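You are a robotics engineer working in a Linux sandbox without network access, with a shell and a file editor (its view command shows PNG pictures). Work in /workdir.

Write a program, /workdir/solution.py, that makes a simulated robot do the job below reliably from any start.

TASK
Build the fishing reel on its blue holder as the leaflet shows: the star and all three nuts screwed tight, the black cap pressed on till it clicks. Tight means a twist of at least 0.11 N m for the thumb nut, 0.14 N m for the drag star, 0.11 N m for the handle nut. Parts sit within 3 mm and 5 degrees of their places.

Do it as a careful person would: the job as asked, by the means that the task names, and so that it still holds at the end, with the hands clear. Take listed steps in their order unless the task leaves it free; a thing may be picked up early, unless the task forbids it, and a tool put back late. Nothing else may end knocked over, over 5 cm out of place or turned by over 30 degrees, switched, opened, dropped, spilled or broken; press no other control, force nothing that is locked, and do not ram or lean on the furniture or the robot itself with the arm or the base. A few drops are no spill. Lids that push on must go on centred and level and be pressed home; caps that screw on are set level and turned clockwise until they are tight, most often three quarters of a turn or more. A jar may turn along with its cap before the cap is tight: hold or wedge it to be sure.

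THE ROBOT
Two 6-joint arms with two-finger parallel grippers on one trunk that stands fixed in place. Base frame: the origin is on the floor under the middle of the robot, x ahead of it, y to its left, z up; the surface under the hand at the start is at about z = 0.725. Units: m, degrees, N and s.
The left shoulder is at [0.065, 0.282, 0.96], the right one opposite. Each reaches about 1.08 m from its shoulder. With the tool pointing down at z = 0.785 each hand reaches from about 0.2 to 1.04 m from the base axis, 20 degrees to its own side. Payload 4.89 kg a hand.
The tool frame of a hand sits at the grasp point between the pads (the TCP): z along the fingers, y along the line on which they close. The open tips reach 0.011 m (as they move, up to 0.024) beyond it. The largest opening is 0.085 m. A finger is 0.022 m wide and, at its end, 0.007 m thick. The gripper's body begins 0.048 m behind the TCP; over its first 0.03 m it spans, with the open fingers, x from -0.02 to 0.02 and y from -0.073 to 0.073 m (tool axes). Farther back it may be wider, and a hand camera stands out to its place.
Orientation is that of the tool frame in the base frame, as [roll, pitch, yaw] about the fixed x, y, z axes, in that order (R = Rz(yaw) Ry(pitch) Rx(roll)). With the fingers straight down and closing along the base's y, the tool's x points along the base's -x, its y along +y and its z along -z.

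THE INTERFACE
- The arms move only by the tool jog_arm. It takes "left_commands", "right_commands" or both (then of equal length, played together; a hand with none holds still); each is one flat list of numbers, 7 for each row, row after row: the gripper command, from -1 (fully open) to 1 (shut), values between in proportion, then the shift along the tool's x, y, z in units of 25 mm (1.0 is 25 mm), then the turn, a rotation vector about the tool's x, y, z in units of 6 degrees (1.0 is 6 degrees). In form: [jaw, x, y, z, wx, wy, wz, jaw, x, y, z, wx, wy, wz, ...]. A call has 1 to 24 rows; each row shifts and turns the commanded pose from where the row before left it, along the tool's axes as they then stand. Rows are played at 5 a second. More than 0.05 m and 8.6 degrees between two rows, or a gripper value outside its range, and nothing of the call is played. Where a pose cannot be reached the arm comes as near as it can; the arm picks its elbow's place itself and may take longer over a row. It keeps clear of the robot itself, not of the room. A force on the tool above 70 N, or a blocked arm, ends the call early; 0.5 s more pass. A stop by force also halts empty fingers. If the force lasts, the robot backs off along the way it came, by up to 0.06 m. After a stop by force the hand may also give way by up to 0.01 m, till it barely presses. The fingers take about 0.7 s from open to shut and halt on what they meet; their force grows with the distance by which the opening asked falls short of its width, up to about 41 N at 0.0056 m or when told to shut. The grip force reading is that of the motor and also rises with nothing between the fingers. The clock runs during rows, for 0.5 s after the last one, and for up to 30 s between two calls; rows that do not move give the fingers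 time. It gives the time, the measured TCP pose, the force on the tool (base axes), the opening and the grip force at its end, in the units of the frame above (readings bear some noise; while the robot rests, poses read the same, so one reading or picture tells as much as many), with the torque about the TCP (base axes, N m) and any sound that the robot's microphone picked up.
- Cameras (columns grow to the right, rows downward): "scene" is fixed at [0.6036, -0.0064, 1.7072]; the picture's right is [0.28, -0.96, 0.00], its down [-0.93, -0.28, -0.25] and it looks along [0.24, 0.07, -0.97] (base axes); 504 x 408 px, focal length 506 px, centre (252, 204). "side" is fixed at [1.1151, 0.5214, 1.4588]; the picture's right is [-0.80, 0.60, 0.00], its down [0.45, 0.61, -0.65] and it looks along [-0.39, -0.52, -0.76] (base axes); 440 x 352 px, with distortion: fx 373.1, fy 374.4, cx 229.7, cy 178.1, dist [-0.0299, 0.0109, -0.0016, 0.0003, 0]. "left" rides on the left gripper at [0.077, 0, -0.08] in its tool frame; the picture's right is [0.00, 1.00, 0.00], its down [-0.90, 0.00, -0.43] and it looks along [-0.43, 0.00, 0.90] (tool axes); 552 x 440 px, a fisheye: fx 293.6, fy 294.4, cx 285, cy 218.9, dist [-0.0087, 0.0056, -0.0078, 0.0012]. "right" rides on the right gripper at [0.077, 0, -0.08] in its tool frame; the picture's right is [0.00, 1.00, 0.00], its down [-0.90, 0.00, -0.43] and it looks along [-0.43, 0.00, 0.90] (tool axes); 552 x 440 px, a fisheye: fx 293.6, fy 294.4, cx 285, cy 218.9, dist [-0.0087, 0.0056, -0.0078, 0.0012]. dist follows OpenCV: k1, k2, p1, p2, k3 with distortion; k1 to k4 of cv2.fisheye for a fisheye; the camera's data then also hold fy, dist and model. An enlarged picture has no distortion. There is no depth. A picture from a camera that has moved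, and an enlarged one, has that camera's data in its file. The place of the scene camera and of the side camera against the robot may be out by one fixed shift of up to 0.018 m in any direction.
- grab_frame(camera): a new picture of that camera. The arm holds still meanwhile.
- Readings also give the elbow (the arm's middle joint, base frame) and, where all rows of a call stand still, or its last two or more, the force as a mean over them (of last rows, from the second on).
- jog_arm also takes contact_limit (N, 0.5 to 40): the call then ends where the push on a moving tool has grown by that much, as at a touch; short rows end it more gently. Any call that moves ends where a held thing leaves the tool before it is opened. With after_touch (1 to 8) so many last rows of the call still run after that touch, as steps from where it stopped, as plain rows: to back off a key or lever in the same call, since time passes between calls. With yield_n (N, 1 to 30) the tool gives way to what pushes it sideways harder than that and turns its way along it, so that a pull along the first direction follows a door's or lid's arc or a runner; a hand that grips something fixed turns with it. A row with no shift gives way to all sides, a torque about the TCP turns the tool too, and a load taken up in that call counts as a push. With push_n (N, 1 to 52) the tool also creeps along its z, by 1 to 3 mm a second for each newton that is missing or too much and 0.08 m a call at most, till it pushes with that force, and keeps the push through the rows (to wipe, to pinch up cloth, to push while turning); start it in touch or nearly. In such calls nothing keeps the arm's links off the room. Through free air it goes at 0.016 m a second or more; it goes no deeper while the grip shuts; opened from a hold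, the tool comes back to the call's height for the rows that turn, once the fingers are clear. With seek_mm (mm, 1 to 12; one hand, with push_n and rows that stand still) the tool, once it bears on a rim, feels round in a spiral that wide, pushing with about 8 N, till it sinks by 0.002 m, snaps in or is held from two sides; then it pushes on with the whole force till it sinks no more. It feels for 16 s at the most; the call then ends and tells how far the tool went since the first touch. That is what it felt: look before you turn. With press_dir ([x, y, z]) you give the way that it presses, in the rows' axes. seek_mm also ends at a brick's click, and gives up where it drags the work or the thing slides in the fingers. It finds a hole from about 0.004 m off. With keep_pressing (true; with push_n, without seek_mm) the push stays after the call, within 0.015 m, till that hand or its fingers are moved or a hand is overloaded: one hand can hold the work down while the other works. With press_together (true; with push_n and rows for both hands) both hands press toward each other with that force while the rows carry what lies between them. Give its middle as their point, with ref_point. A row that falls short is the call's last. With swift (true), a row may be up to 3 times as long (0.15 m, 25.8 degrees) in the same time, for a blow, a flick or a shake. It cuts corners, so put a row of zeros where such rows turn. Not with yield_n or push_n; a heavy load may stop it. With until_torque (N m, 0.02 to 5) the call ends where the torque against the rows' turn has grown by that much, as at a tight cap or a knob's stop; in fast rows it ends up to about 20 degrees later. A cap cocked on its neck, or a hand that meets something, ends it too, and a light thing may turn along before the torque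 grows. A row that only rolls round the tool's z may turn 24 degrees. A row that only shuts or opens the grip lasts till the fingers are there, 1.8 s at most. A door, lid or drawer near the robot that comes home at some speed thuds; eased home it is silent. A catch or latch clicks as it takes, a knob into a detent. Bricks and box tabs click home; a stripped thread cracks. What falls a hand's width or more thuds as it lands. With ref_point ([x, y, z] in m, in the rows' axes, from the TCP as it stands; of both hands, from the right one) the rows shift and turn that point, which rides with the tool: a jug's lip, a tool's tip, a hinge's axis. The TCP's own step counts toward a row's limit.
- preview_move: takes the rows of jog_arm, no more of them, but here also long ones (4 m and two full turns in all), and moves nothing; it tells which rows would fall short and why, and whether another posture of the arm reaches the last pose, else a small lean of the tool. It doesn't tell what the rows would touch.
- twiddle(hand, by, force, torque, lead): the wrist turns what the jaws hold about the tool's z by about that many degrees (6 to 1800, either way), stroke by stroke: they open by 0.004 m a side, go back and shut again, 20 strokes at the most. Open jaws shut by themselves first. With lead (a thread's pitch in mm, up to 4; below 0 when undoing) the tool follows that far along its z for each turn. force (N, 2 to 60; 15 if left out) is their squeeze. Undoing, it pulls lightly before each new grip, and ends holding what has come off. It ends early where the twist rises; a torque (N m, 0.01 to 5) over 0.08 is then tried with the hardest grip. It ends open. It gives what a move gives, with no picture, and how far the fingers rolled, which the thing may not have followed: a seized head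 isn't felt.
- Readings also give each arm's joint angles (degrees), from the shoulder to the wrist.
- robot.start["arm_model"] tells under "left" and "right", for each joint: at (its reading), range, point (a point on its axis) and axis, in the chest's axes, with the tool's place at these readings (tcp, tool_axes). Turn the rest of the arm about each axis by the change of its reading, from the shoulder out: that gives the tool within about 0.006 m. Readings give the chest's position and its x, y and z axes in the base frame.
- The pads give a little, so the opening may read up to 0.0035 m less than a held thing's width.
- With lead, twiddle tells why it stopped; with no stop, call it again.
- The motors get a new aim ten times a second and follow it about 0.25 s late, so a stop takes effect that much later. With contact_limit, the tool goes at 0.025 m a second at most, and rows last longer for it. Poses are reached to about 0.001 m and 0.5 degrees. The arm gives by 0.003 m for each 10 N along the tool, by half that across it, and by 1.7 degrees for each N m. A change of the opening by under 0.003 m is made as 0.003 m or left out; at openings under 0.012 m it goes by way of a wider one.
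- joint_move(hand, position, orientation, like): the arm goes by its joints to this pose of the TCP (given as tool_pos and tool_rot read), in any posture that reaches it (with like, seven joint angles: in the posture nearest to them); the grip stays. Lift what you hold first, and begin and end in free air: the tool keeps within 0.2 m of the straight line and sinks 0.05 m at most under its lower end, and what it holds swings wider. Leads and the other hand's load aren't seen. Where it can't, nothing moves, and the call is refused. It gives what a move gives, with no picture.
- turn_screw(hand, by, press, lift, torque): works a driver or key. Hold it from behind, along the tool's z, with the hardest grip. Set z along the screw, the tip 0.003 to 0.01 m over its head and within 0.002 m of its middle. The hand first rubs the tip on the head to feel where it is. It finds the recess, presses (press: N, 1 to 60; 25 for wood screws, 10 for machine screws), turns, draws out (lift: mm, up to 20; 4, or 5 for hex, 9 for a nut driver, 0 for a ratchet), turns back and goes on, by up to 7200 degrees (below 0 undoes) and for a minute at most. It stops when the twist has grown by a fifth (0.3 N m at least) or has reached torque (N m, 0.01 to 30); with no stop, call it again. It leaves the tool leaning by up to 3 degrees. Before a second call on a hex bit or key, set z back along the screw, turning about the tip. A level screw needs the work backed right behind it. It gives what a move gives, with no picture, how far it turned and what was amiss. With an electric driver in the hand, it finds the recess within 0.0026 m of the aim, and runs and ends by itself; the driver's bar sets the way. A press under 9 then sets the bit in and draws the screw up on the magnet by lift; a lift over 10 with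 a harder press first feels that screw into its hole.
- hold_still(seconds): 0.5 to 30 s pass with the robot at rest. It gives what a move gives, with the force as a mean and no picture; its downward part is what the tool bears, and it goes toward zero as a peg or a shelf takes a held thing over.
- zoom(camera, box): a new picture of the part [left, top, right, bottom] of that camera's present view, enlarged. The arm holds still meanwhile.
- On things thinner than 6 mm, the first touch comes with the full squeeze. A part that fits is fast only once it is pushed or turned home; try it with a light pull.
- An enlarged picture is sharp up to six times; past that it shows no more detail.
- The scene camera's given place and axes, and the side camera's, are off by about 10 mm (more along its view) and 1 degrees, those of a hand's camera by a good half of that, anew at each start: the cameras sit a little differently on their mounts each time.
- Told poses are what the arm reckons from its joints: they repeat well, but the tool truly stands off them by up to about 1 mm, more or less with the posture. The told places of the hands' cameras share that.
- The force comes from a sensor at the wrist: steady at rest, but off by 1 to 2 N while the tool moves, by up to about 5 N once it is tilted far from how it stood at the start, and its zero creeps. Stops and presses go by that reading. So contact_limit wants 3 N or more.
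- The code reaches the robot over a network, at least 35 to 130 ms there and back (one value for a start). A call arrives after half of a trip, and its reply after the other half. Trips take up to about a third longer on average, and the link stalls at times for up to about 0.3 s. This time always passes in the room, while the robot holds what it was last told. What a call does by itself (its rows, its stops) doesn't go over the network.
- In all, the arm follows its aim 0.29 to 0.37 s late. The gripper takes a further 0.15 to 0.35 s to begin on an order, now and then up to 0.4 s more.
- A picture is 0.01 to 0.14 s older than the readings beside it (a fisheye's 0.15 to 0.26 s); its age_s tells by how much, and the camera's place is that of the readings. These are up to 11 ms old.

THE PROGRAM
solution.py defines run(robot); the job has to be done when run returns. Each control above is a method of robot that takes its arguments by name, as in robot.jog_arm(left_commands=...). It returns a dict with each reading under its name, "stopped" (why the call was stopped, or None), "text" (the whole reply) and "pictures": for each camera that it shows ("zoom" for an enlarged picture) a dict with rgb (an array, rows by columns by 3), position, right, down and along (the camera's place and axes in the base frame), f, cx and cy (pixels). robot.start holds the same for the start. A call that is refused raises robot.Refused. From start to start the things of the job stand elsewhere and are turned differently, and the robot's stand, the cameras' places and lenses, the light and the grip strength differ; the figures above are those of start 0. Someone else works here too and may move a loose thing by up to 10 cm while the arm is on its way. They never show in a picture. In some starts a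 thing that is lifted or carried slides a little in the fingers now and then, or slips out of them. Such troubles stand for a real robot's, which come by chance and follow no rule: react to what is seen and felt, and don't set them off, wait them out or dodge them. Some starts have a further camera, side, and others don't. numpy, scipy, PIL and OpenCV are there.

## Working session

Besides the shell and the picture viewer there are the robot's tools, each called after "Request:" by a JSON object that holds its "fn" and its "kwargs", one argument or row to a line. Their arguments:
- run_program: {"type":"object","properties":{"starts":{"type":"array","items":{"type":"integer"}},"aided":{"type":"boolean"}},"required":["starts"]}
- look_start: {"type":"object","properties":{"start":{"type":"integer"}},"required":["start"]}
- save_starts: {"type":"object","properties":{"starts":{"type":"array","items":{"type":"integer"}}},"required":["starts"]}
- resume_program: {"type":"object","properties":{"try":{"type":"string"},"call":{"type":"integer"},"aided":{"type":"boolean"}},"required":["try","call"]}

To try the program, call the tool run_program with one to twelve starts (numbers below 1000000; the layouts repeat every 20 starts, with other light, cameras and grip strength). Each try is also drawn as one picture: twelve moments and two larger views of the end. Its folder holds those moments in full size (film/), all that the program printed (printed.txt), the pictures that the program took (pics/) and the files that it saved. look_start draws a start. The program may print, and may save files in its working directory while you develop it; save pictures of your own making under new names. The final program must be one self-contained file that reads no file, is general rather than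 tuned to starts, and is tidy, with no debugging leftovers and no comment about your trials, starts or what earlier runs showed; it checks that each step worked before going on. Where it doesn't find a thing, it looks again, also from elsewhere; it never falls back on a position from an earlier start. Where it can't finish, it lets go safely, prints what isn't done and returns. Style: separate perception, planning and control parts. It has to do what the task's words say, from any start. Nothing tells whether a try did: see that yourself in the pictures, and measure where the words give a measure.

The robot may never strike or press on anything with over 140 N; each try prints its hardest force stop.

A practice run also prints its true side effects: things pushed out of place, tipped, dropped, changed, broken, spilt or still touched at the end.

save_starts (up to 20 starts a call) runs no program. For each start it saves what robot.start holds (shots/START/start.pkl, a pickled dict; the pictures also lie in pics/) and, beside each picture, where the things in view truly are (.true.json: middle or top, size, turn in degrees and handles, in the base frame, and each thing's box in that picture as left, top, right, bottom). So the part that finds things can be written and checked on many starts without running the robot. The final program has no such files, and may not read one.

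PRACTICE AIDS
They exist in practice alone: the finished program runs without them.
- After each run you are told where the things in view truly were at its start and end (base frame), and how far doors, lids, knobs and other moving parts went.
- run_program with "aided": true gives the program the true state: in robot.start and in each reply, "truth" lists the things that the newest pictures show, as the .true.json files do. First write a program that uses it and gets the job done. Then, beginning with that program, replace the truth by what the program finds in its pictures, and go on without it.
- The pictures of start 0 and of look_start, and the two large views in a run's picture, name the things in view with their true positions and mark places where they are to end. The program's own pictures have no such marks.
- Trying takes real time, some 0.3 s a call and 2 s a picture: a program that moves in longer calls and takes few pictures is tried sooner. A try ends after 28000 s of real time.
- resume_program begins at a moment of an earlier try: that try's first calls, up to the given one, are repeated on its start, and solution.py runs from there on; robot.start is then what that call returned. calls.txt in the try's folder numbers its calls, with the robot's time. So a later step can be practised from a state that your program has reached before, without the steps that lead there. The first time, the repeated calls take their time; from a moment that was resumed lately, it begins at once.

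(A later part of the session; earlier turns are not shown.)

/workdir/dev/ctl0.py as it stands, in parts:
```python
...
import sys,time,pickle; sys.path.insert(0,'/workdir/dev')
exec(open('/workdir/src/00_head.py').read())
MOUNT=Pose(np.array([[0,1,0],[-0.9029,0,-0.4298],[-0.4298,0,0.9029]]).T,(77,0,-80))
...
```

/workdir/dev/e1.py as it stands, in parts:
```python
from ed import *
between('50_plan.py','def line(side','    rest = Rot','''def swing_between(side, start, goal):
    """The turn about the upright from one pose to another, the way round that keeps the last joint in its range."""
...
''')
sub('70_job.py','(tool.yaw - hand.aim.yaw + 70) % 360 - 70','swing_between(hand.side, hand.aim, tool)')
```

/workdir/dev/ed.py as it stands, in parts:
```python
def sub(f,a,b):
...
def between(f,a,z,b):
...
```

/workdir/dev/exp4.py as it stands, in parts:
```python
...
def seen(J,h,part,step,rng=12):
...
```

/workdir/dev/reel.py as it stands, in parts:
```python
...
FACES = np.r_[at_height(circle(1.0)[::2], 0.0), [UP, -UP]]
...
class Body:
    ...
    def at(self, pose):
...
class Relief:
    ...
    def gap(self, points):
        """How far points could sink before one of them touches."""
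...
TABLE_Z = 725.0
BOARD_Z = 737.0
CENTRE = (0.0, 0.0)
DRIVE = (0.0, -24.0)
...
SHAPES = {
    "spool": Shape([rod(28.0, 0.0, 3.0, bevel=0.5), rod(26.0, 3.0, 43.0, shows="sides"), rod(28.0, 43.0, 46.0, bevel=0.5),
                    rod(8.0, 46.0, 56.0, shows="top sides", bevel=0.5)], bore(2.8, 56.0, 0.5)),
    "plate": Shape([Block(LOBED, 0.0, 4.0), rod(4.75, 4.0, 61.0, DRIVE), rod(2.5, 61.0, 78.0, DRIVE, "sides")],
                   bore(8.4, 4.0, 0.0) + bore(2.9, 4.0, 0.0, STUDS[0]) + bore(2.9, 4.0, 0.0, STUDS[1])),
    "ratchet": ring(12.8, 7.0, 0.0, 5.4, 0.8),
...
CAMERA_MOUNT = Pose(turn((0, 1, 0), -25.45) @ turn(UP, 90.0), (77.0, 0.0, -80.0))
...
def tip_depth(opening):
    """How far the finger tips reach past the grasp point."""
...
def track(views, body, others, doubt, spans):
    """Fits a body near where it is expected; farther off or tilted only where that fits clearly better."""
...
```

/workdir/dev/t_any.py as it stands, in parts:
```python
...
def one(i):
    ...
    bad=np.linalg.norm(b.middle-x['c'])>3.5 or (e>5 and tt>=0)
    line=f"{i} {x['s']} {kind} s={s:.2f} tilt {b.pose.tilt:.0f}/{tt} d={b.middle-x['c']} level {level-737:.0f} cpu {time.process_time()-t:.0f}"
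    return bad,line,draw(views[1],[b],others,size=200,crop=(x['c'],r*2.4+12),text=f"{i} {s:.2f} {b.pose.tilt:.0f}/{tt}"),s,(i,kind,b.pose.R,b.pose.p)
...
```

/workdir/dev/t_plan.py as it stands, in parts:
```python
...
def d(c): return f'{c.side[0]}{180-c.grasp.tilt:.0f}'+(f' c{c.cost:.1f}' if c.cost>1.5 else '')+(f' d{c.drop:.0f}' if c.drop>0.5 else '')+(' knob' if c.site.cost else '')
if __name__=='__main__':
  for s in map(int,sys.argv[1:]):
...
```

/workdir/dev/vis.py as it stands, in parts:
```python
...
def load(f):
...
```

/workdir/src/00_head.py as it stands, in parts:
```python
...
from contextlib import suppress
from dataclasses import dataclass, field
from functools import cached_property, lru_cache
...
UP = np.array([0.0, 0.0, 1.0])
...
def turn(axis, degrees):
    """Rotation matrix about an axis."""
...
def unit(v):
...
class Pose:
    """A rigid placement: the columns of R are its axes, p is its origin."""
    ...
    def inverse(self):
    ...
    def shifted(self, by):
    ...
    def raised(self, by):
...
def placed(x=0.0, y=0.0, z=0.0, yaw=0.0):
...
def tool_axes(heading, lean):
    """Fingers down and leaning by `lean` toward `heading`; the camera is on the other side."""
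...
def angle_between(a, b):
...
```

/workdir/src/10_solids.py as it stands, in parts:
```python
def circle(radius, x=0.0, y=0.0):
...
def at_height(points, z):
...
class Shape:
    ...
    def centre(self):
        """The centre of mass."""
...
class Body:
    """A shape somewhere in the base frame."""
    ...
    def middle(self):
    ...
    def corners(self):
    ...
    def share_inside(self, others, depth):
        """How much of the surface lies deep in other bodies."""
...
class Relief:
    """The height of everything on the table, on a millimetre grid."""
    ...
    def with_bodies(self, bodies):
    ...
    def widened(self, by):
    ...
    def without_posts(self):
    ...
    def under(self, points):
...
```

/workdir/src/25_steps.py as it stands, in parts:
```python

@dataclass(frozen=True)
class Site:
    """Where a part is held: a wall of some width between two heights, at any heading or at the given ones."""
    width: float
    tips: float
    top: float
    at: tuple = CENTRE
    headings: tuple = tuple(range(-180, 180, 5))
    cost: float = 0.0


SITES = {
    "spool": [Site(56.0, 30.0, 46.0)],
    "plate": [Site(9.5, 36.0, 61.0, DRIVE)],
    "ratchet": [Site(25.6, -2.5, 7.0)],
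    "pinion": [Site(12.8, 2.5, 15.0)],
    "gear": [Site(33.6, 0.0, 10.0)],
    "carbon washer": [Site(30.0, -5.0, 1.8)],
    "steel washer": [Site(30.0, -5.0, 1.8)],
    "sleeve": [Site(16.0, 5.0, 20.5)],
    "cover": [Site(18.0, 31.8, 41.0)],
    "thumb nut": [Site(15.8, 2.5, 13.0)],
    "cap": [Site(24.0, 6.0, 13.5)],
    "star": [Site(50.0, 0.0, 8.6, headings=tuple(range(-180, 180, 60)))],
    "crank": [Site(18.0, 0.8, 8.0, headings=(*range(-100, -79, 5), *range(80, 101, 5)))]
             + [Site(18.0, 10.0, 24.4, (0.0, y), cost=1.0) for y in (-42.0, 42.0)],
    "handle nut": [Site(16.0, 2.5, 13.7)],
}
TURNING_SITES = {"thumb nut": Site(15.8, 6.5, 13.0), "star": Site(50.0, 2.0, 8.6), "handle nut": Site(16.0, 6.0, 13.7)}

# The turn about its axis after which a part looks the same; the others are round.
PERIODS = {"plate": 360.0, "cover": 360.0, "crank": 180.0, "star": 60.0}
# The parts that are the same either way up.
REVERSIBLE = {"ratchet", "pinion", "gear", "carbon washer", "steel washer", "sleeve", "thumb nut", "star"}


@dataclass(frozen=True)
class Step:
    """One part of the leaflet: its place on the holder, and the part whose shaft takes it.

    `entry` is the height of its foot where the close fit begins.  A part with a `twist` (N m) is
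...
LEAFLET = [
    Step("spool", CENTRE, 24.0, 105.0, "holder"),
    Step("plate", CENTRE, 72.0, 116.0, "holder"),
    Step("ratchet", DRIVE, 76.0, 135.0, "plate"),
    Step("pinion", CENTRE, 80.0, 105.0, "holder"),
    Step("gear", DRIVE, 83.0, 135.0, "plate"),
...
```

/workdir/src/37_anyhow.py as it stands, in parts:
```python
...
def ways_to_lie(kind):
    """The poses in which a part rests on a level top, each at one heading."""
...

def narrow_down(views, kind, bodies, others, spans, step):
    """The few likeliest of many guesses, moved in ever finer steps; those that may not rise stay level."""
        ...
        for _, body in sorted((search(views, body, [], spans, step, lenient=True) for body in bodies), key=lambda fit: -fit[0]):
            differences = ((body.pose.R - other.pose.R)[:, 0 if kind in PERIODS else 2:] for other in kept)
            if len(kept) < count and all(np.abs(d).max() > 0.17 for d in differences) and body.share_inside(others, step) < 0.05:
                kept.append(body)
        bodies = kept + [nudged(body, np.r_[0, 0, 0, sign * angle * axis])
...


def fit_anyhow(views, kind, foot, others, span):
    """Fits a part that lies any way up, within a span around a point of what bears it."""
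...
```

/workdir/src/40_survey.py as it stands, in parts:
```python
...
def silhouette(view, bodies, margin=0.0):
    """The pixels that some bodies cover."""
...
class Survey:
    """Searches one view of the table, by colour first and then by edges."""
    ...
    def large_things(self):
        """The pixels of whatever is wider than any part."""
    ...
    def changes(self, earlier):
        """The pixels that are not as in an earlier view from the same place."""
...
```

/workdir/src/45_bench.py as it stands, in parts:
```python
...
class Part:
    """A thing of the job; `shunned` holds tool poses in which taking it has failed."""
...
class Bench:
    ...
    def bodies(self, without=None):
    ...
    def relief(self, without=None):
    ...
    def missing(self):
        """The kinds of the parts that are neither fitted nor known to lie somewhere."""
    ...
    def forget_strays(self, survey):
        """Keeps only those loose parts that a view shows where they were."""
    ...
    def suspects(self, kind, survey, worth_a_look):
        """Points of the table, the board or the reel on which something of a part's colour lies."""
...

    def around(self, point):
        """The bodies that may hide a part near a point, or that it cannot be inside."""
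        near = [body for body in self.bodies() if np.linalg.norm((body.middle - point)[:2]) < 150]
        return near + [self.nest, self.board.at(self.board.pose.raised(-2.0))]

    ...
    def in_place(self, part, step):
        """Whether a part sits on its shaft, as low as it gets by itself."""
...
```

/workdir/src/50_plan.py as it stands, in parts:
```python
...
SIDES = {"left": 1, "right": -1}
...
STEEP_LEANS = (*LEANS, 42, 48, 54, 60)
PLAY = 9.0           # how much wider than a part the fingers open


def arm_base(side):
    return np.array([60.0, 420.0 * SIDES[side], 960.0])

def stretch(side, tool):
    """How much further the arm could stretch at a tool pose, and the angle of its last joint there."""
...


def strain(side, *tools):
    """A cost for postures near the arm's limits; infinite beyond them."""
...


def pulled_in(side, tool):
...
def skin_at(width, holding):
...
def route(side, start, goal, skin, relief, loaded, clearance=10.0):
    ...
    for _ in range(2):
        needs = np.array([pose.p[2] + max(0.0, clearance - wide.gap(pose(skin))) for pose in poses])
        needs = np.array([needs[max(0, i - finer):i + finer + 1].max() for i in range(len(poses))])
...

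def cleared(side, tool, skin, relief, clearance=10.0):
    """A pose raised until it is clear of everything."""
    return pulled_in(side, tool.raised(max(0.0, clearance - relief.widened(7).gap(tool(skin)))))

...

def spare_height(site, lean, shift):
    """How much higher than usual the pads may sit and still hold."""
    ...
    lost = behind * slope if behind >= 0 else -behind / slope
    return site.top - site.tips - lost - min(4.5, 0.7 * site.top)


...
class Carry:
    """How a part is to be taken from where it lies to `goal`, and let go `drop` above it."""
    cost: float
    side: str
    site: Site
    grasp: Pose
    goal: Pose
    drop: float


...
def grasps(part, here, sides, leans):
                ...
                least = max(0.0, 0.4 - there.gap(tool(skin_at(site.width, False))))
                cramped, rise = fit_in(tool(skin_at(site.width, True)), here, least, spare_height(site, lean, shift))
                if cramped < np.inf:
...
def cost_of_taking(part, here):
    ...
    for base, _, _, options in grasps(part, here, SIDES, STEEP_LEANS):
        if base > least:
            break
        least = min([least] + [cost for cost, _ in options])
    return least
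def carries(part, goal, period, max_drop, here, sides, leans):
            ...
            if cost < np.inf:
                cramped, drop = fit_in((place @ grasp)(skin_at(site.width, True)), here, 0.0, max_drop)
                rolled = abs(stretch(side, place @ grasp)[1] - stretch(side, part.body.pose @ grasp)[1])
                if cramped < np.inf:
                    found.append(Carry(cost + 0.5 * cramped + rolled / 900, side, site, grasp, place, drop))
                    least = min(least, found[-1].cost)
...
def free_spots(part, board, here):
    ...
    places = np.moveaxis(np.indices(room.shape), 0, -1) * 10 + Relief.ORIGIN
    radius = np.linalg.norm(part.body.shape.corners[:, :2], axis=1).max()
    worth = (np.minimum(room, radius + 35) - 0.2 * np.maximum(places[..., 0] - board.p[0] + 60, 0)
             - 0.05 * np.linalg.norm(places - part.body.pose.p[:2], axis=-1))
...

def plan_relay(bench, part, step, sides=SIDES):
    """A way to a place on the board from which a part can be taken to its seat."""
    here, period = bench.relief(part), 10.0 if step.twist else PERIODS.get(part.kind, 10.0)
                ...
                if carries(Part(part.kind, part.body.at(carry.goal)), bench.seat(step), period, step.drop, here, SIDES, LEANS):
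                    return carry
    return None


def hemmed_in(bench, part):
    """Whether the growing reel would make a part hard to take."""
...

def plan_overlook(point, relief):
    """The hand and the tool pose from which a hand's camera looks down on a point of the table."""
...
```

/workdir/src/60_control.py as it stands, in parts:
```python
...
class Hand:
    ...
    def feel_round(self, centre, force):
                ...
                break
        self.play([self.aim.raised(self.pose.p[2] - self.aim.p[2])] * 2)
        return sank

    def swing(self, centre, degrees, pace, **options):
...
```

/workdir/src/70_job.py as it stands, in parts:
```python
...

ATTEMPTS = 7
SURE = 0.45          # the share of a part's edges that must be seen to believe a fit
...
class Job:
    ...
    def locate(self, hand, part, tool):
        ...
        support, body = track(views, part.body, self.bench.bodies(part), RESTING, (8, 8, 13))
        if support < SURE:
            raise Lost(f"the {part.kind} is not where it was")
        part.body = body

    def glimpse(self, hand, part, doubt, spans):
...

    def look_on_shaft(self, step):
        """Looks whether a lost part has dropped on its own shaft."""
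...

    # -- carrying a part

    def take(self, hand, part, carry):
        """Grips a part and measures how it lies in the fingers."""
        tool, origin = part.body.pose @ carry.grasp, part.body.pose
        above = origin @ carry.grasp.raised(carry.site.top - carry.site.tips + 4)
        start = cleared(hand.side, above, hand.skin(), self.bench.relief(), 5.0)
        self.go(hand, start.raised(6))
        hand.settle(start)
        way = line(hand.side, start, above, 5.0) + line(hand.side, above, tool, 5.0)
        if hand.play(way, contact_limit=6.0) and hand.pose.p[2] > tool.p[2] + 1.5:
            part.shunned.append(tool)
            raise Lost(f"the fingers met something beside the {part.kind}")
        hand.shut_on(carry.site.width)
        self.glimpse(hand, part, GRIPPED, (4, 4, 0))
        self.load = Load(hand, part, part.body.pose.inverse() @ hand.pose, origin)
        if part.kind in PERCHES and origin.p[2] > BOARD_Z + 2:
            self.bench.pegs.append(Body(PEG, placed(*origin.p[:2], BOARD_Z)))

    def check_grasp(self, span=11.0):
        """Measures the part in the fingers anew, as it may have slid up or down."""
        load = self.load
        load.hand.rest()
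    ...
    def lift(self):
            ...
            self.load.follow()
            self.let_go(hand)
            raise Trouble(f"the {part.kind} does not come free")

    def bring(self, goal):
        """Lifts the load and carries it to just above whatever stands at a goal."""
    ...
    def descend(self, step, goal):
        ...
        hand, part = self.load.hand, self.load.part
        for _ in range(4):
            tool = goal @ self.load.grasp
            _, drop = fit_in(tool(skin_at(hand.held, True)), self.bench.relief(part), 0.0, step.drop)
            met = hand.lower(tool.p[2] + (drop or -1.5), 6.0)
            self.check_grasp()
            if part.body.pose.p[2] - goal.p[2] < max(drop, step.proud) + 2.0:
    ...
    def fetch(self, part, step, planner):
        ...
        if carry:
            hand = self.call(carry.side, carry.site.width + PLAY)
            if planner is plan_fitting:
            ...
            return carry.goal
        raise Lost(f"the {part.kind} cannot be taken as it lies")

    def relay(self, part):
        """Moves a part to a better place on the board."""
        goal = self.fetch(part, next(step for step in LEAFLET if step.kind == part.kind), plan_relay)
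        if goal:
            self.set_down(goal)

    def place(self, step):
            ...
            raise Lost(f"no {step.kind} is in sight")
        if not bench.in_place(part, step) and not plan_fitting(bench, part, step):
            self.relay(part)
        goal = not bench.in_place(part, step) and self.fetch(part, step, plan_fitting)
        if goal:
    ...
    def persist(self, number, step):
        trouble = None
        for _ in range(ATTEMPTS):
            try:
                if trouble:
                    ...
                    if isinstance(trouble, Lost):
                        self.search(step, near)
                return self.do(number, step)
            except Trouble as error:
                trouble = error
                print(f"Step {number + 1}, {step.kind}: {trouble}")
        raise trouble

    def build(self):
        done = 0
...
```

```bash
cd /workdir/dev; python3 - <<'E'
from ed import *
between('25_steps.py','@dataclass(frozen=True)\nclass Site','# The turn about its axis','''@dataclass(frozen=True)
class Site:
    """Where a part is held: across a wall from `low` to `top`, at any heading or at the given ones.

    Coming from above, the finger tips go down to the height `tips`.
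    """
    width: float
    low: float
    top: float
    tips: float = 0.0
    at: tuple = CENTRE
    headings: tuple = tuple(range(-180, 180, 5))
    cost: float = 0.0
    frame: Pose = Pose()


SITES = {
    "spool": [Site(55.0, 0.0, 46.0, 30.0)],
    "plate": [Site(9.5, 14.0, 61.0, 36.0, DRIVE)],
    "ratchet": [Site(25.6, 0.0, 7.0, -2.5)],
    "pinion": [Site(12.8, 0.0, 15.0, 2.5)],
    "gear": [Site(33.6, 0.0, 10.0)],
    "carbon washer": [Site(30.0, 0.0, 1.8, -5.0)],
    "steel washer": [Site(30.0, 0.0, 1.8, -5.0)],
    "sleeve": [Site(16.0, 0.0, 20.5, 5.0)],
    "cover": [Site(18.0, 30.0, 41.0, 31.8)],
    "thumb nut": [Site(15.8, 0.0, 13.0, 2.5)],
    "cap": [Site(24.0, 0.0, 13.5, 6.0)],
    "star": [Site(50.0, 0.0, 8.6, headings=tuple(range(-180, 180, 60)))],
    "crank": [Site(18.0, 0.0, 8.0, 0.8, headings=(*range(-100, -79, 5), *range(80, 101, 5)))]
             + [Site(18.0, 6.5, 24.4, 10.0, (0.0, y), cost=1.0) for y in (-42.0, 42.0)],
    "handle nut": [Site(16.0, 0.0, 13.7, 2.5)],
}
TURNING_SITES = {kind: replace(SITES[kind][0], tips=tips) for kind, tips in (("thumb nut", 6.5), ("star", 2.0), ("handle nut", 6.0))}
# Further sites for a part that has fallen over: the body of the cover and the faces of the plate.
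SPARE_SITES = {
    "cover": [Site(80.0, 0.0, 30.0, headings=tuple(range(0, 360, 45)), cost=1.0)],
    "plate": [Site(4.0, 16.0, 40.0, headings=(0, 180), cost=1.0, frame=placed(z=2.0, yaw=yaw) @ Pose(turn((1, 0, 0), -90)))
              for yaw in range(-135, 136, 45)],
}

''')
sub('25_steps.py','Site(80.0, 0.0, 30.0, headings=tuple(range(0, 360, 45)), cost=1.0)','Site(80.0, 0.0, 30.0, headings=(45, 90, 135, 225, 270, 315), cost=1.0)')
sub('00_head.py','import dataclass, field','import dataclass, field, replace')
sub('37_anyhow.py','''            differences = ((body.pose.R - other.pose.R)[:, 0 if kind in PERIODS else 2:] for other in kept)
            if len(kept) < count and all(np.abs(d).max() > 0.17 for d in differences) and body.share_inside(others, step) < 0.05:
''','''            if (len(kept) < count and all(turned_by(kind, body.pose, other.pose) > 11 for other in kept)
                    and body.share_inside(others, step) < 0.05):
''')
sub('37_anyhow.py','''def narrow_down(''','''def turned_by(kind, a, b):
    """The angle between two poses of a part, as far as it can be seen."""
    return angle_between(a, b) if kind in PERIODS else (a.inverse() @ b).tilt


def narrow_down(''')
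# planning
between('50_plan.py','def stretch(side, tool):','def strain(','''def wrist_of(side, tool):
    """The middle one of the wrist's joints, the direction to it from the first, and that of the arm, all from the shoulder."""
    z = tool.R[:, 2]
    wrist = tool.p - 242 * z - arm_base(side)
    bearing = np.arctan2(wrist[1], wrist[0]) + np.arcsin(SIDES[side] * 134 / max(np.hypot(*wrist[:2]), 134))
    ahead = np.array([np.cos(bearing), np.sin(bearing), 0.0])
    return wrist, unit(np.array([-z[2] * ahead[0], -z[2] * ahead[1], z @ ahead])), ahead


def stretch(side, tool):
    """How much further the arm could stretch at a tool pose, and the angle of its last joint there."""
    wrist, link, ahead = wrist_of(side, tool)
    end = wrist - 100 * link
    return 817 - np.hypot(end @ ahead, end[2]), np.degrees(np.arctan2(link @ tool.R[:, 1], -link @ tool.R[:, 0]))


def arm_points(side, tool, skin):
    """A skin at a tool pose, and the underside of the wrist, which gets low when the tool leans."""
    wrist, link, ahead = wrist_of(side, tool)
    joints = arm_base(side) + wrist - 100 * link + np.outer((0, 65, 130), SIDES[side] * np.cross(UP, ahead))
    return np.r_[tool(skin), (joints[:, None] + 40 * FACES[:36:4] - 46 * UP).reshape(-1, 3)]


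''')
sub('50_plan.py','clearance - wide.gap(pose(skin)))','clearance - wide.gap(arm_points(side, pose, skin)))')
sub('50_plan.py','relief.widened(7).gap(tool(skin)))','relief.widened(7).gap(arm_points(side, tool, skin)))')
sub('50_plan.py','''    return site.top - site.tips - lost - min(4.5, 0.7 * site.top)
''','''    return site.top - site.tips - lost - least_hold(site)
''')
sub('50_plan.py','''def spare_height(''','''def least_hold(site):
    """How much of a wall the pads must cover; for a thin part the finger tips feel their way down."""
    wall = site.top - site.low
    return -0.6 if wall < THIN else 4.5


def spare_height(''')
sub('50_plan.py','''PLAY = 9.0           # how much wider than a part the fingers open
''','''PLAY = 9.0           # how much wider than a part the fingers open
THIN = 3.0
FALLEN = 32.0        # the tilt beyond which a part has to be set upright first
''')
sub('50_plan.py','''    """How a part is to be taken from where it lies to `goal`, and let go `drop` above it."""
    cost: float
    side: str
    site: Site
    grasp: Pose
    goal: Pose
    drop: float
''','''    """How a part is to be taken from where it lies to `goal`; the hand comes the last `lead` along the part's axis."""
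    cost: float
    side: str
    width: float
    grasp: Pose
    goal: Pose
    lead: float = 0.0
''')
sub('50_plan.py','cramped, rise = fit_in(tool(skin_at(site.width, True)), here, least, spare_height(site, lean, shift))',
 'points = arm_points(side, tool, skin_at(site.width, True))\n                cramped, rise = fit_in(points, here, least, spare_height(site, lean, shift))')
sub('50_plan.py','''        if base > least:
            break
        for (cost, grasp), yaw''','''        if base > least or part.body.pose.tilt > FALLEN:
            break
        for (cost, grasp), yaw''')
sub('50_plan.py','''                cramped, drop = fit_in((place @ grasp)(skin_at(site.width, True)), here, 0.0, max_drop)
''','''                cramped, _ = fit_in(arm_points(side, place @ grasp, skin_at(site.width, True)), here, 0.0, max_drop)
''')
sub('50_plan.py','''found.append(Carry(cost + 0.5 * cramped + rolled / 900, side, site, grasp, place, drop))''','''found.append(Carry(cost + 0.5 * cramped + rolled / 900, side, site.width, grasp, place, site.top - site.tips + 4))''')
sub('50_plan.py','''    radius = np.linalg.norm(part.body.shape.corners[:, :2], axis=1).max()
''','''    radius = part.body.shape.radius
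''')
sub('50_plan.py','''def plan_relay(bench, part, step, sides=SIDES):
    """A way to a place on the board from which a part can be taken to its seat."""''','''def spare_shift(site, grasp, along):
    """How far a grasp may be shifted along a direction of the part's frame and still hold."""
    shifts, length = np.arange(0.0, 30.0, 0.25), site.top - site.low
    wall = site.frame(np.linspace((*site.at, site.low), (*site.at, site.top), 40))
    x, _, z = np.moveaxis(grasp.inverse()(wall - shifts[:, None, None] * along), -1, 0)
    held = length * np.mean((np.abs(x) < 11) & (np.abs(z - tip_depth(site.width) + 18) < 18), 1)
    return shifts[held > max(least_hold(site), 0.3 * length)].max(initial=-1.0)


def grasps_all_round(part, here, sides):
    """The free grasps on a part that lies any way up, each after its cost, hand and site."""
    pose, there = part.body.pose, here.with_bodies([part.body])
    if part.kind not in PERIODS:
        pose = pose @ placed(yaw=np.degrees(np.arctan2(pose.R[2, 1], pose.R[2, 0])))
    for site in SITES[part.kind] + SPARE_SITES.get(part.kind, []):
        for heading, lean in product((heading for heading in site.headings if heading % 15 == 0), range(-180, 180, 6)):
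            R = tool_axes(heading, lean)
            tool = pose @ site.frame @ Pose(R, (*site.at, (site.low + site.top) / 2) - (tip_depth(site.width) - 9) * R[:, 2])
            if tool.tilt < 112 or abs(tool.R[2, 1]) > (0.7 if part.kind in PERIODS else 0.3):
                continue
            for side in sides:
                cost = site.cost + strain(side, tool, tool.raised(60)) + (180 - tool.tilt) / 90 + 2 * abs(tool.R[2, 1])
                if cost < np.inf:
                    least = max(0.0, 0.4 - there.gap(tool(skin_at(site.width, False))))
                    most = spare_shift(site, pose.inverse() @ tool, pose.R[2])
                    cramped, rise = fit_in(arm_points(side, tool, skin_at(site.width, True)), here, least, most)
                    if cramped < np.inf:
                        yield cost + 0.5 * cramped, side, site, part.body.pose.inverse() @ tool.raised(rise)


def way_up(kind, R):
    """0 for a part that stands, 1 for one on its side and 2 for one upside down."""
    return int(round(Pose(R).tilt / 90)) % (2 if kind in REVERSIBLE else 3)


def ways_to_set_down(kind, grasp):
    """Orientations in which a held part can be let go, each after its cost; it may be left to tip on its foot."""
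    shape, across = SHAPES[kind], grasp.R[:, 1]
    tipping = np.degrees(np.arctan2(np.linalg.norm(shape.blocks[0].outline, axis=1).min(), shape.centre[2]))
    ways = [(8 * share ** 2, turn(across, end + share * tipping))
            for share in (0, 0.2, -0.2, 0.4, -0.4) for end in (0, 180)[:1 + (kind in REVERSIBLE)]]
    others = [pose.R for pose in ways_to_lie(kind)] if kind in PERIODS else [turn(across, a) for a in (90, -90, 180)]
    return ways + [(0.0, R) for R in others if way_up(kind, R)]


def turnovers(part, here, board, holds, way):
    """Carries, the best first, that leave a part on the board in a given way up."""
    shape, ends, found = part.body.shape, [], []
    for cost, side, site, grasp in holds:
        for extra, R in ways_to_set_down(part.kind, grasp):
            lean = 180 - Pose(R @ grasp.R).tilt
            if way_up(part.kind, R) == way and lean < 72:
                skin, floor = skin_at(site.width, True), np.min(shape.corners @ R[2])
                rise = max(0.0, 0.6 + floor - np.min(grasp(skin) @ R[2]))
                held = grasp.shifted(rise * R[2])
                if rise <= spare_shift(site, grasp, R[2]) and here.gap((part.body.pose @ held)(skin)) > 0.2:
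                    rest = Pose(R, (*-(R @ shape.middle)[:2], -floor))
                    ends.append((cost + extra + (lean / 55) ** 2 + 0.06 * rise, side, site, held, rest))
    spots = list(islice(free_spots(part, board, here), 6))
    for cost, side, site, grasp, rest in sorted(ends, key=lambda end: end[0])[:50]:
        for (rank, spot), yaw in product(enumerate(spots), range(0, 360, 20)):
            goal = spot @ placed(yaw=yaw) @ rest
            swung = abs(swing_between(side, part.body.pose @ grasp, goal @ grasp))
            found.append(Carry(cost + strain(side, goal @ grasp) + 0.05 * rank + swung / 600, side, site.width, grasp, goal))
    things = Relief(np.where(here.heights > BOARD_Z, here.heights, TABLE_Z)).widened(5)
    for carry in takewhile(lambda carry: carry.cost < np.inf, sorted(found, key=lambda carry: carry.cost)):
        side, first, last = carry.side, part.body.pose @ carry.grasp, carry.goal @ carry.grasp
        points = arm_points(side, last, skin_at(carry.width, True))
        if (min(here.gap(points), things.gap(points) - 3) > 0.2
                and strain(side, *line(side, first.raised(50), last.raised(50), 45.0)) < np.inf):
            yield carry


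def plan_righting(bench, part, sides=SIDES, ways=3):
    """A carry that stands a fallen part up, or else one after which it is nearer to that."""
    here = bench.relief(part)
    holds = list(grasps_all_round(part, here, sides))
    for way in range(ways):
        tried, plans = [], []
        for carry in turnovers(part, here, bench.board.pose, holds, way):
            if way == 0:
                return carry
            if all(turned_by(part.kind, carry.goal, goal) > 40 for goal in tried):
                tried.append(carry.goal)
                body, part.body = part.body, part.body.at(carry.goal)
                sequel, part.body = plan_righting(bench, part, SIDES, way), body
                plans += [replace(carry, cost=carry.cost + sequel.cost)] if sequel else []
                if len(plans) == 3 or len(tried) == 8:
                    break
        if plans:
            return min(plans, key=lambda carry: carry.cost)
    return None


def plan_relay(bench, part, step, sides=SIDES):
    """A way to a place on the board from which a part can be taken to its seat, or at least a step toward that."""''')
sub('50_plan.py','''                    return carry
    return None


def hemmed_in''','''                    return carry
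    return plan_righting(bench, part, sides)


def hemmed_in''')
between('50_plan.py','def plan_overlook(','','''def plan_overlook(point, distance, relief):
    """The hand and the tool pose from which a hand's camera sees a point from about a distance."""
    found = []
    for side, lean, heading in product(SIDES, range(0, 41, 10), range(-60, 61, 30)):
        R = tool_axes(heading, lean)
        wanted = Pose(R, point - (Pose(R) @ CAMERA_MOUNT)((0.0, -20.0, distance)))
        tool = cleared(side, wanted, hand_skin(85, 85), relief)
        found.append((strain(side, tool) + lean / 50 + np.linalg.norm(tool.p - wanted.p) / 50, side, tool))
    return min(found, key=lambda option: option[0])[1:]
''')
sub('45_bench.py','''    def around(self, point):
        """The bodies that may hide a part near a point, or that it cannot be inside."""
        near = [body for body in self.bodies() if''','''    def around(self, point, without):
        """The bodies that may hide a part near a point, or that it cannot be inside."""
        near = [body for body in self.bodies(without) if''')
# job
between('70_job.py','    def look_on_shaft(self, step):','    # -- carrying a part','''    def examine(self, part, foot, span):
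        """Measures a part that may lie any way up around a point; tells whether it is there."""
        bench, shape = self.bench, part.body.shape
        side, tool = plan_overlook(foot + 0.6 * shape.radius * UP, 125 + 1.5 * (shape.radius + span), bench.relief())
        part.body = Body(shape, placed(*foot))
        views = self.look_twice(self.call(side, 85.0), tool, part, span + shape.radius / 2)
        support, part.body = fit_anyhow(views, part.kind, foot, bench.around(foot, part), span)
        failures = sum(np.linalg.norm(pose.p - part.body.middle) < shape.radius + 25 for pose in part.shunned)
        return support - 0.04 * failures > (0.37 if shape.radius > 40 else 0.54)

    def on_its_shaft(self, part, step):
        """Looks whether a lost part has dropped on its own shaft."""
        bench, seat = self.bench, self.bench.seat(step)
        part.body = part.body.at(seat.raised(step.proud))
        side, tool = plan_overlook(seat.p, 170.0, bench.relief())
        views = self.look_twice(self.call(side, 85.0), tool, part, 30.0)
        support, part.body = track(views, part.body, bench.bodies(), ON_SHAFT, (2, 2, 45))
        return support > 0.54 and part.body.pose.p[2] > seat.p[2] - 1.2

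    def places_to_look(self, kind, survey, near):
        """Where a missing part may lie and how far from there: as the view from above has it, then as the hands' do."""
        bench, radius = self.bench, SHAPES[kind].radius
        yield from product(bench.suspects(kind, survey, survey.changes(bench.backdrop)), [radius / 2 + 4])
        if radius < 20:
            top = bench.holder.body.pose.p
            yield np.array([*top[:2], bench.relief().without_posts().under(top + (0, 25, 0))]), 34.0
        cells = bench.board.pose([(x, y, 0.0) for x in (-110, 70) for y in (-280, -90, 90, 280)])
        for cell in sorted(cells, key=lambda cell: np.linalg.norm(cell - near)):
            side, tool = plan_overlook(cell, 330.0, bench.relief())
            hand = self.call(side, 85.0)
            self.go(hand, tool)
            survey = Survey(hand.look(cell + at_height(circle(130.0), 0.0), 0.0), bench.board)
            unknown = ~survey.large_things() & ~silhouette(survey.view, bench.bodies() + [bench.nest], 2.0)
            yield from product(islice(bench.suspects(kind, survey, unknown), 1), [radius / 2 + 4])

    def search(self, step, near):
        """Finds the part that is lost, and any other that is no longer where it was."""
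        bench, survey = self.bench, Survey(self.scan(), self.bench.board)
        bench.loose = [part for part in bench.loose if part is not self.sought]
        bench.forget_strays(survey)
        at_reel = np.linalg.norm((near - bench.seat(step).p)[:2]) < 25
        for kind in bench.missing():
            part = Part(kind, Body(SHAPES[kind], Pose()), self.sought.shunned if kind == self.sought.kind else [])
            places = islice(self.places_to_look(kind, survey, near), None if kind == step.kind else 2)
            if (at_reel and kind == step.kind and self.on_its_shaft(part, step)
                    or any(self.examine(part, foot, span) for foot, span in places)):
                bench.loose.append(part)
            at_reel = False

''')
sub('70_job.py','''        if support < SURE:
            raise Lost(f"the {part.kind} is not where it was")
        part.body = body
''','''        if support < SURE - 0.1 * (part.body.pose.tilt > FALLEN):
            raise Lost(f"the {part.kind} is not where it was")
        part.body = body.at(body.pose.raised(max(0.0, -self.bench.ground.gap(body.corners))) if body.shape.height < THIN else body.pose)
''')
between('70_job.py','        tool, origin = part.body.pose @ carry.grasp, part.body.pose','    def check_grasp','''        tool, origin = part.body.pose @ carry.grasp, part.body.pose
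        above = origin @ carry.grasp.raised(carry.lead)
        start = cleared(hand.side, above, hand.skin(), self.bench.relief(), 5.0)
        flush = part.body.shape.height < THIN and tool(hand.skin())[:, 2].min() > origin.p[2] - 0.5
        self.go(hand, start.raised(6))
        hand.settle(start)
        way = line(hand.side, start, above, 5.0) + line(hand.side, above, tool.raised(-2.5 * flush), 5.0)
        part.shunned.append(tool)
        if hand.play(way, contact_limit=6.0) and hand.pose.p[2] > tool.p[2] + 1.5:
            raise Lost(f"the fingers met something beside the {part.kind}")
        hand.shut_on(carry.width)
        part.shunned.pop()
        if flush:
            hand.relax()
        self.glimpse(hand, part, GRIPPED, (4, 4, 0))
        self.load = Load(hand, part, part.body.pose.inverse() @ hand.pose, origin)

''')
sub('70_job.py','carry.site.width + PLAY','carry.width + PLAY')
sub('70_job.py','''        raise Lost(f"the {part.kind} cannot be taken as it lies")
''','''        part.shunned.append(part.body.pose)
        raise Lost(f"the {part.kind} cannot be taken as it lies")
''')
sub('70_job.py','''        """Moves a part to a better place on the board."""
        goal = self.fetch(part, next(step for step in LEAFLET if step.kind == part.kind), plan_relay)
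        if goal:
            self.set_down(goal)
''','''        """Moves a part to a better place on the board, or turns it over there."""
        goal = self.fetch(part, next(step for step in LEAFLET if step.kind == part.kind), plan_relay)
        if goal:
            turned = max(self.load.origin.tilt, goal.tilt) > FALLEN or goal.tilt > 1
            self.set_down(goal)
            if turned and not self.examine(part, np.array([*part.body.middle[:2], BOARD_Z]), part.body.shape.radius / 2 + 6):
                raise Lost(f"the {part.kind} has not stayed where it was put")
''')
sub('70_job.py','''        if not bench.in_place(part, step) and not plan_fitting(bench, part, step):
            self.relay(part)
''','''        for _ in range(4):
            if bench.in_place(part, step) or plan_fitting(bench, part, step):
                break
            self.relay(part)
''')
sub('70_job.py','''                self.let_go(hand)
        self.park()
''','''                self.let_go(hand)
                hand.move(pulled_in(hand.side, hand.aim.raised(max(0.0, 870 - hand.aim.p[2]))))
        self.park()
''')
sub('70_job.py','''        trouble = None
        for _ in range(ATTEMPTS):
''','''        trouble, in_vain = None, 0
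        for _ in range(ATTEMPTS):
''')
sub('70_job.py','''                        self.search(step, near)
''','''                        self.search(step, near)
                        in_vain += all(part.kind != step.kind for part in self.bench.loose)
''')
sub('70_job.py','''                print(f"Step {number + 1}, {step.kind}: {trouble}")
''','''                print(f"Step {number + 1}, {step.kind}: {trouble}")
                if in_vain == 2:
                    break
''')
sub('70_job.py','ATTEMPTS = 7','ATTEMPTS = 9')
sub('60_control.py','''        self.play([self.aim.raised(self.pose.p[2] - self.aim.p[2])] * 2)
        return sank
''','''        self.relax()
        return sank

    def relax(self):
        """Stops bearing down."""
        self.play([self.aim.raised(self.pose.p[2] - self.aim.p[2])] * 2)
''')
E
sh build.sh
cat > t_right.py <<'E'
# plans the righting of fallen parts, with perfect perception
from t_plan import *
import multiprocessing as mp, traceback
cv2.setNumThreads(1)
def one(i):
    rs=np.random.RandomState(i); kind=KINDS[i%len(KINDS)]; s=rs.randint(20); B=bench(s); n=[st.kind for st in LEAFLET].index(kind)
    for st in LEAFLET[:n]:
        ps=[p for p in B.loose if p.kind==st.kind]; p=ps[0] if ps else Part(st.kind,Body(SHAPES[st.kind],Pose()))
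        if ps: B.loose.remove(p)
        p.body=p.body.at(B.seat(st)); B.fitted.append(p)
    ps=[p for p in B.loose if p.kind==kind]
    if not ps: return None
    p=ps[0]; st=LEAFLET[n]; here=B.relief(p); W=ways_to_lie(kind)
    for _ in range(1000):
        w=W[rs.randint(len(W))] if 'washer' not in kind else W[0]
        if kind=='cover' and rs.rand()<0.5: w=W[-1]
        if w.tilt<1 and 'washer' not in kind: continue
        b=Body(SHAPES[kind],B.board.pose@placed(rs.uniform(-140,100),rs.uniform(-200,200),0,rs.uniform(0,360))@w)
        if here.gap(b.pose(b.shape.skin))>-0.5 and here.under(b.middle)==737: break
    p.body=b; out=f'{i} L{s} {kind} at {(b.middle-B.board.pose.p)[:2].round()} t{b.pose.tilt:.0f} foot {np.degrees(np.arctan2(-b.pose.R[1,2],-b.pose.R[0,2])):.0f}:'; t=time.process_time(); ok=False
    for k in range(5):
        if plan_fitting(B,p,st): ok=True; break
        c=plan_relay(B,p,st)
        if not c: break
        a,z=p.body.pose@c.grasp,c.goal@c.grasp; L=lambda T:round((180-T.tilt)*np.sign(T.R[2,0]))
        out+=f' [{c.side[0]} w{c.width:.0f} {L(a)}>{L(z)} t{c.goal.tilt:.0f} c{c.cost:.1f}]'
        g=c.goal
        if way_up(kind,g.R)==0: g=placed(*p.body.at(g).middle[:2],737,g.yaw); g=g.shifted(-(g.R@p.body.shape.middle)*(1,1,0))
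        p.body=p.body.at(g)
    return ok,out+f' cpu {time.process_time()-t:.0f}',k
if __name__=='__main__':
    KINDS=sys.argv[1].split(',')
    with mp.Pool(2) as P: R=[r for r in P.map(one,range(int(sys.argv[2])),1) if r]
    for ok,o,k in R:
        if not ok or len(sys.argv)>3: print('ok ' if ok else 'FAIL',o)
    print(len(R),sum(r[0] for r in R),np.bincount([r[2] for r in R if r[0]]))
E
time python3 t_right.py "thumb nut,spool,plate,cap,crank,handle nut,cover,steel washer,pinion,sleeve" 20 v
```

```text
ok  0 L12 thumb nut at [ 55. -61.] t90 foot -37: [r w16 -16>-6 t90 c3.8] [r w16 -54>26 t170 c1.9] cpu 6
ok  1 L5 spool at [ -52. -165.] t90 foot 123: [r w55 66>-24 t0 c1.2] cpu 2
ok  2 L8 plate at [ 90. 217.] t106 foot -96: [l w10 46>-44 t16 c2.2] cpu 1
ok  3 L10 cap at [  59. -145.] t90 foot -65: [r w24 24>-42 t24 c2.9] cpu 4
FAIL 4 L14 crank at [  47. -121.] t180 foot -139: cpu 15
ok  5 L3 handle nut at [  69. -118.] t180 foot -119: [r w16 66>-24 t90 c3.8] [r w16 66>-15 t9 c1.9] cpu 6
ok  6 L10 cover at [  55. -181.] t180 foot -51: [r w80 48>-42 t90 c4.8] [l w80 60>-30 t0 c2.2] cpu 8
ok  7 L15 steel washer at [-119.  -32.] t0 foot -180: cpu 3
ok  8 L3 pinion at [-133.  -22.] t90 foot -125: [l w13 66>-24 t180 c2.1] cpu 4
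ok  9 L1 sleeve at [-101. -136.] t90 foot -127: [r w16 -48>34 t172 c2.0] cpu 2
ok  10 L9 thumb nut at [-142.   54.] t90 foot -0: [l w16 -54>26 t10 c2.0] cpu 2
ok  11 L16 spool at [ 91. 107.] t90 foot 123: [l w55 -30>-30 t90 c2.3] [r w55 48>-42 t0 c1.4] cpu 6
ok  12 L11 plate at [ 86. 104.] t109 foot 96: [l w10 18>-64 t32 c3.8] cpu 2
ok  13 L18 cap at [ 66. 157.] t180 foot -26: [l w24 66>-24 t90 c3.5] [l w24 66>-12 t12 c1.6] cpu 10
ok  14 L11 crank at [102.  11.] t90 foot -155: [r w18 -6>-6 t90 c4.3] [l w18 54>-36 t0 c2.6] cpu 8
ok  15 L8 handle nut at [ -91. -173.] t90 foot -140: [r w16 24>-47 t19 c3.0] cpu 1
ok  16 L9 cover at [  10. -170.] t90 foot -140: [r w80 30>-46 t14 c2.9] cpu 2
ok  17 L15 steel washer at [-96. 138.] t0 foot -180: cpu 3
ok  18 L10 pinion at [-12. 148.] t90 foot 155: [l w13 -42>40 t172 c2.3] cpu 3
ok  19 L14 sleeve at [-31.  87.] t90 foot -177: [l w16 -24>58 t172 c2.9] cpu 2
20 19 [ 2 11  6]
real	0m51.682s
user	1m40.402s
sys	0m0.541s
```

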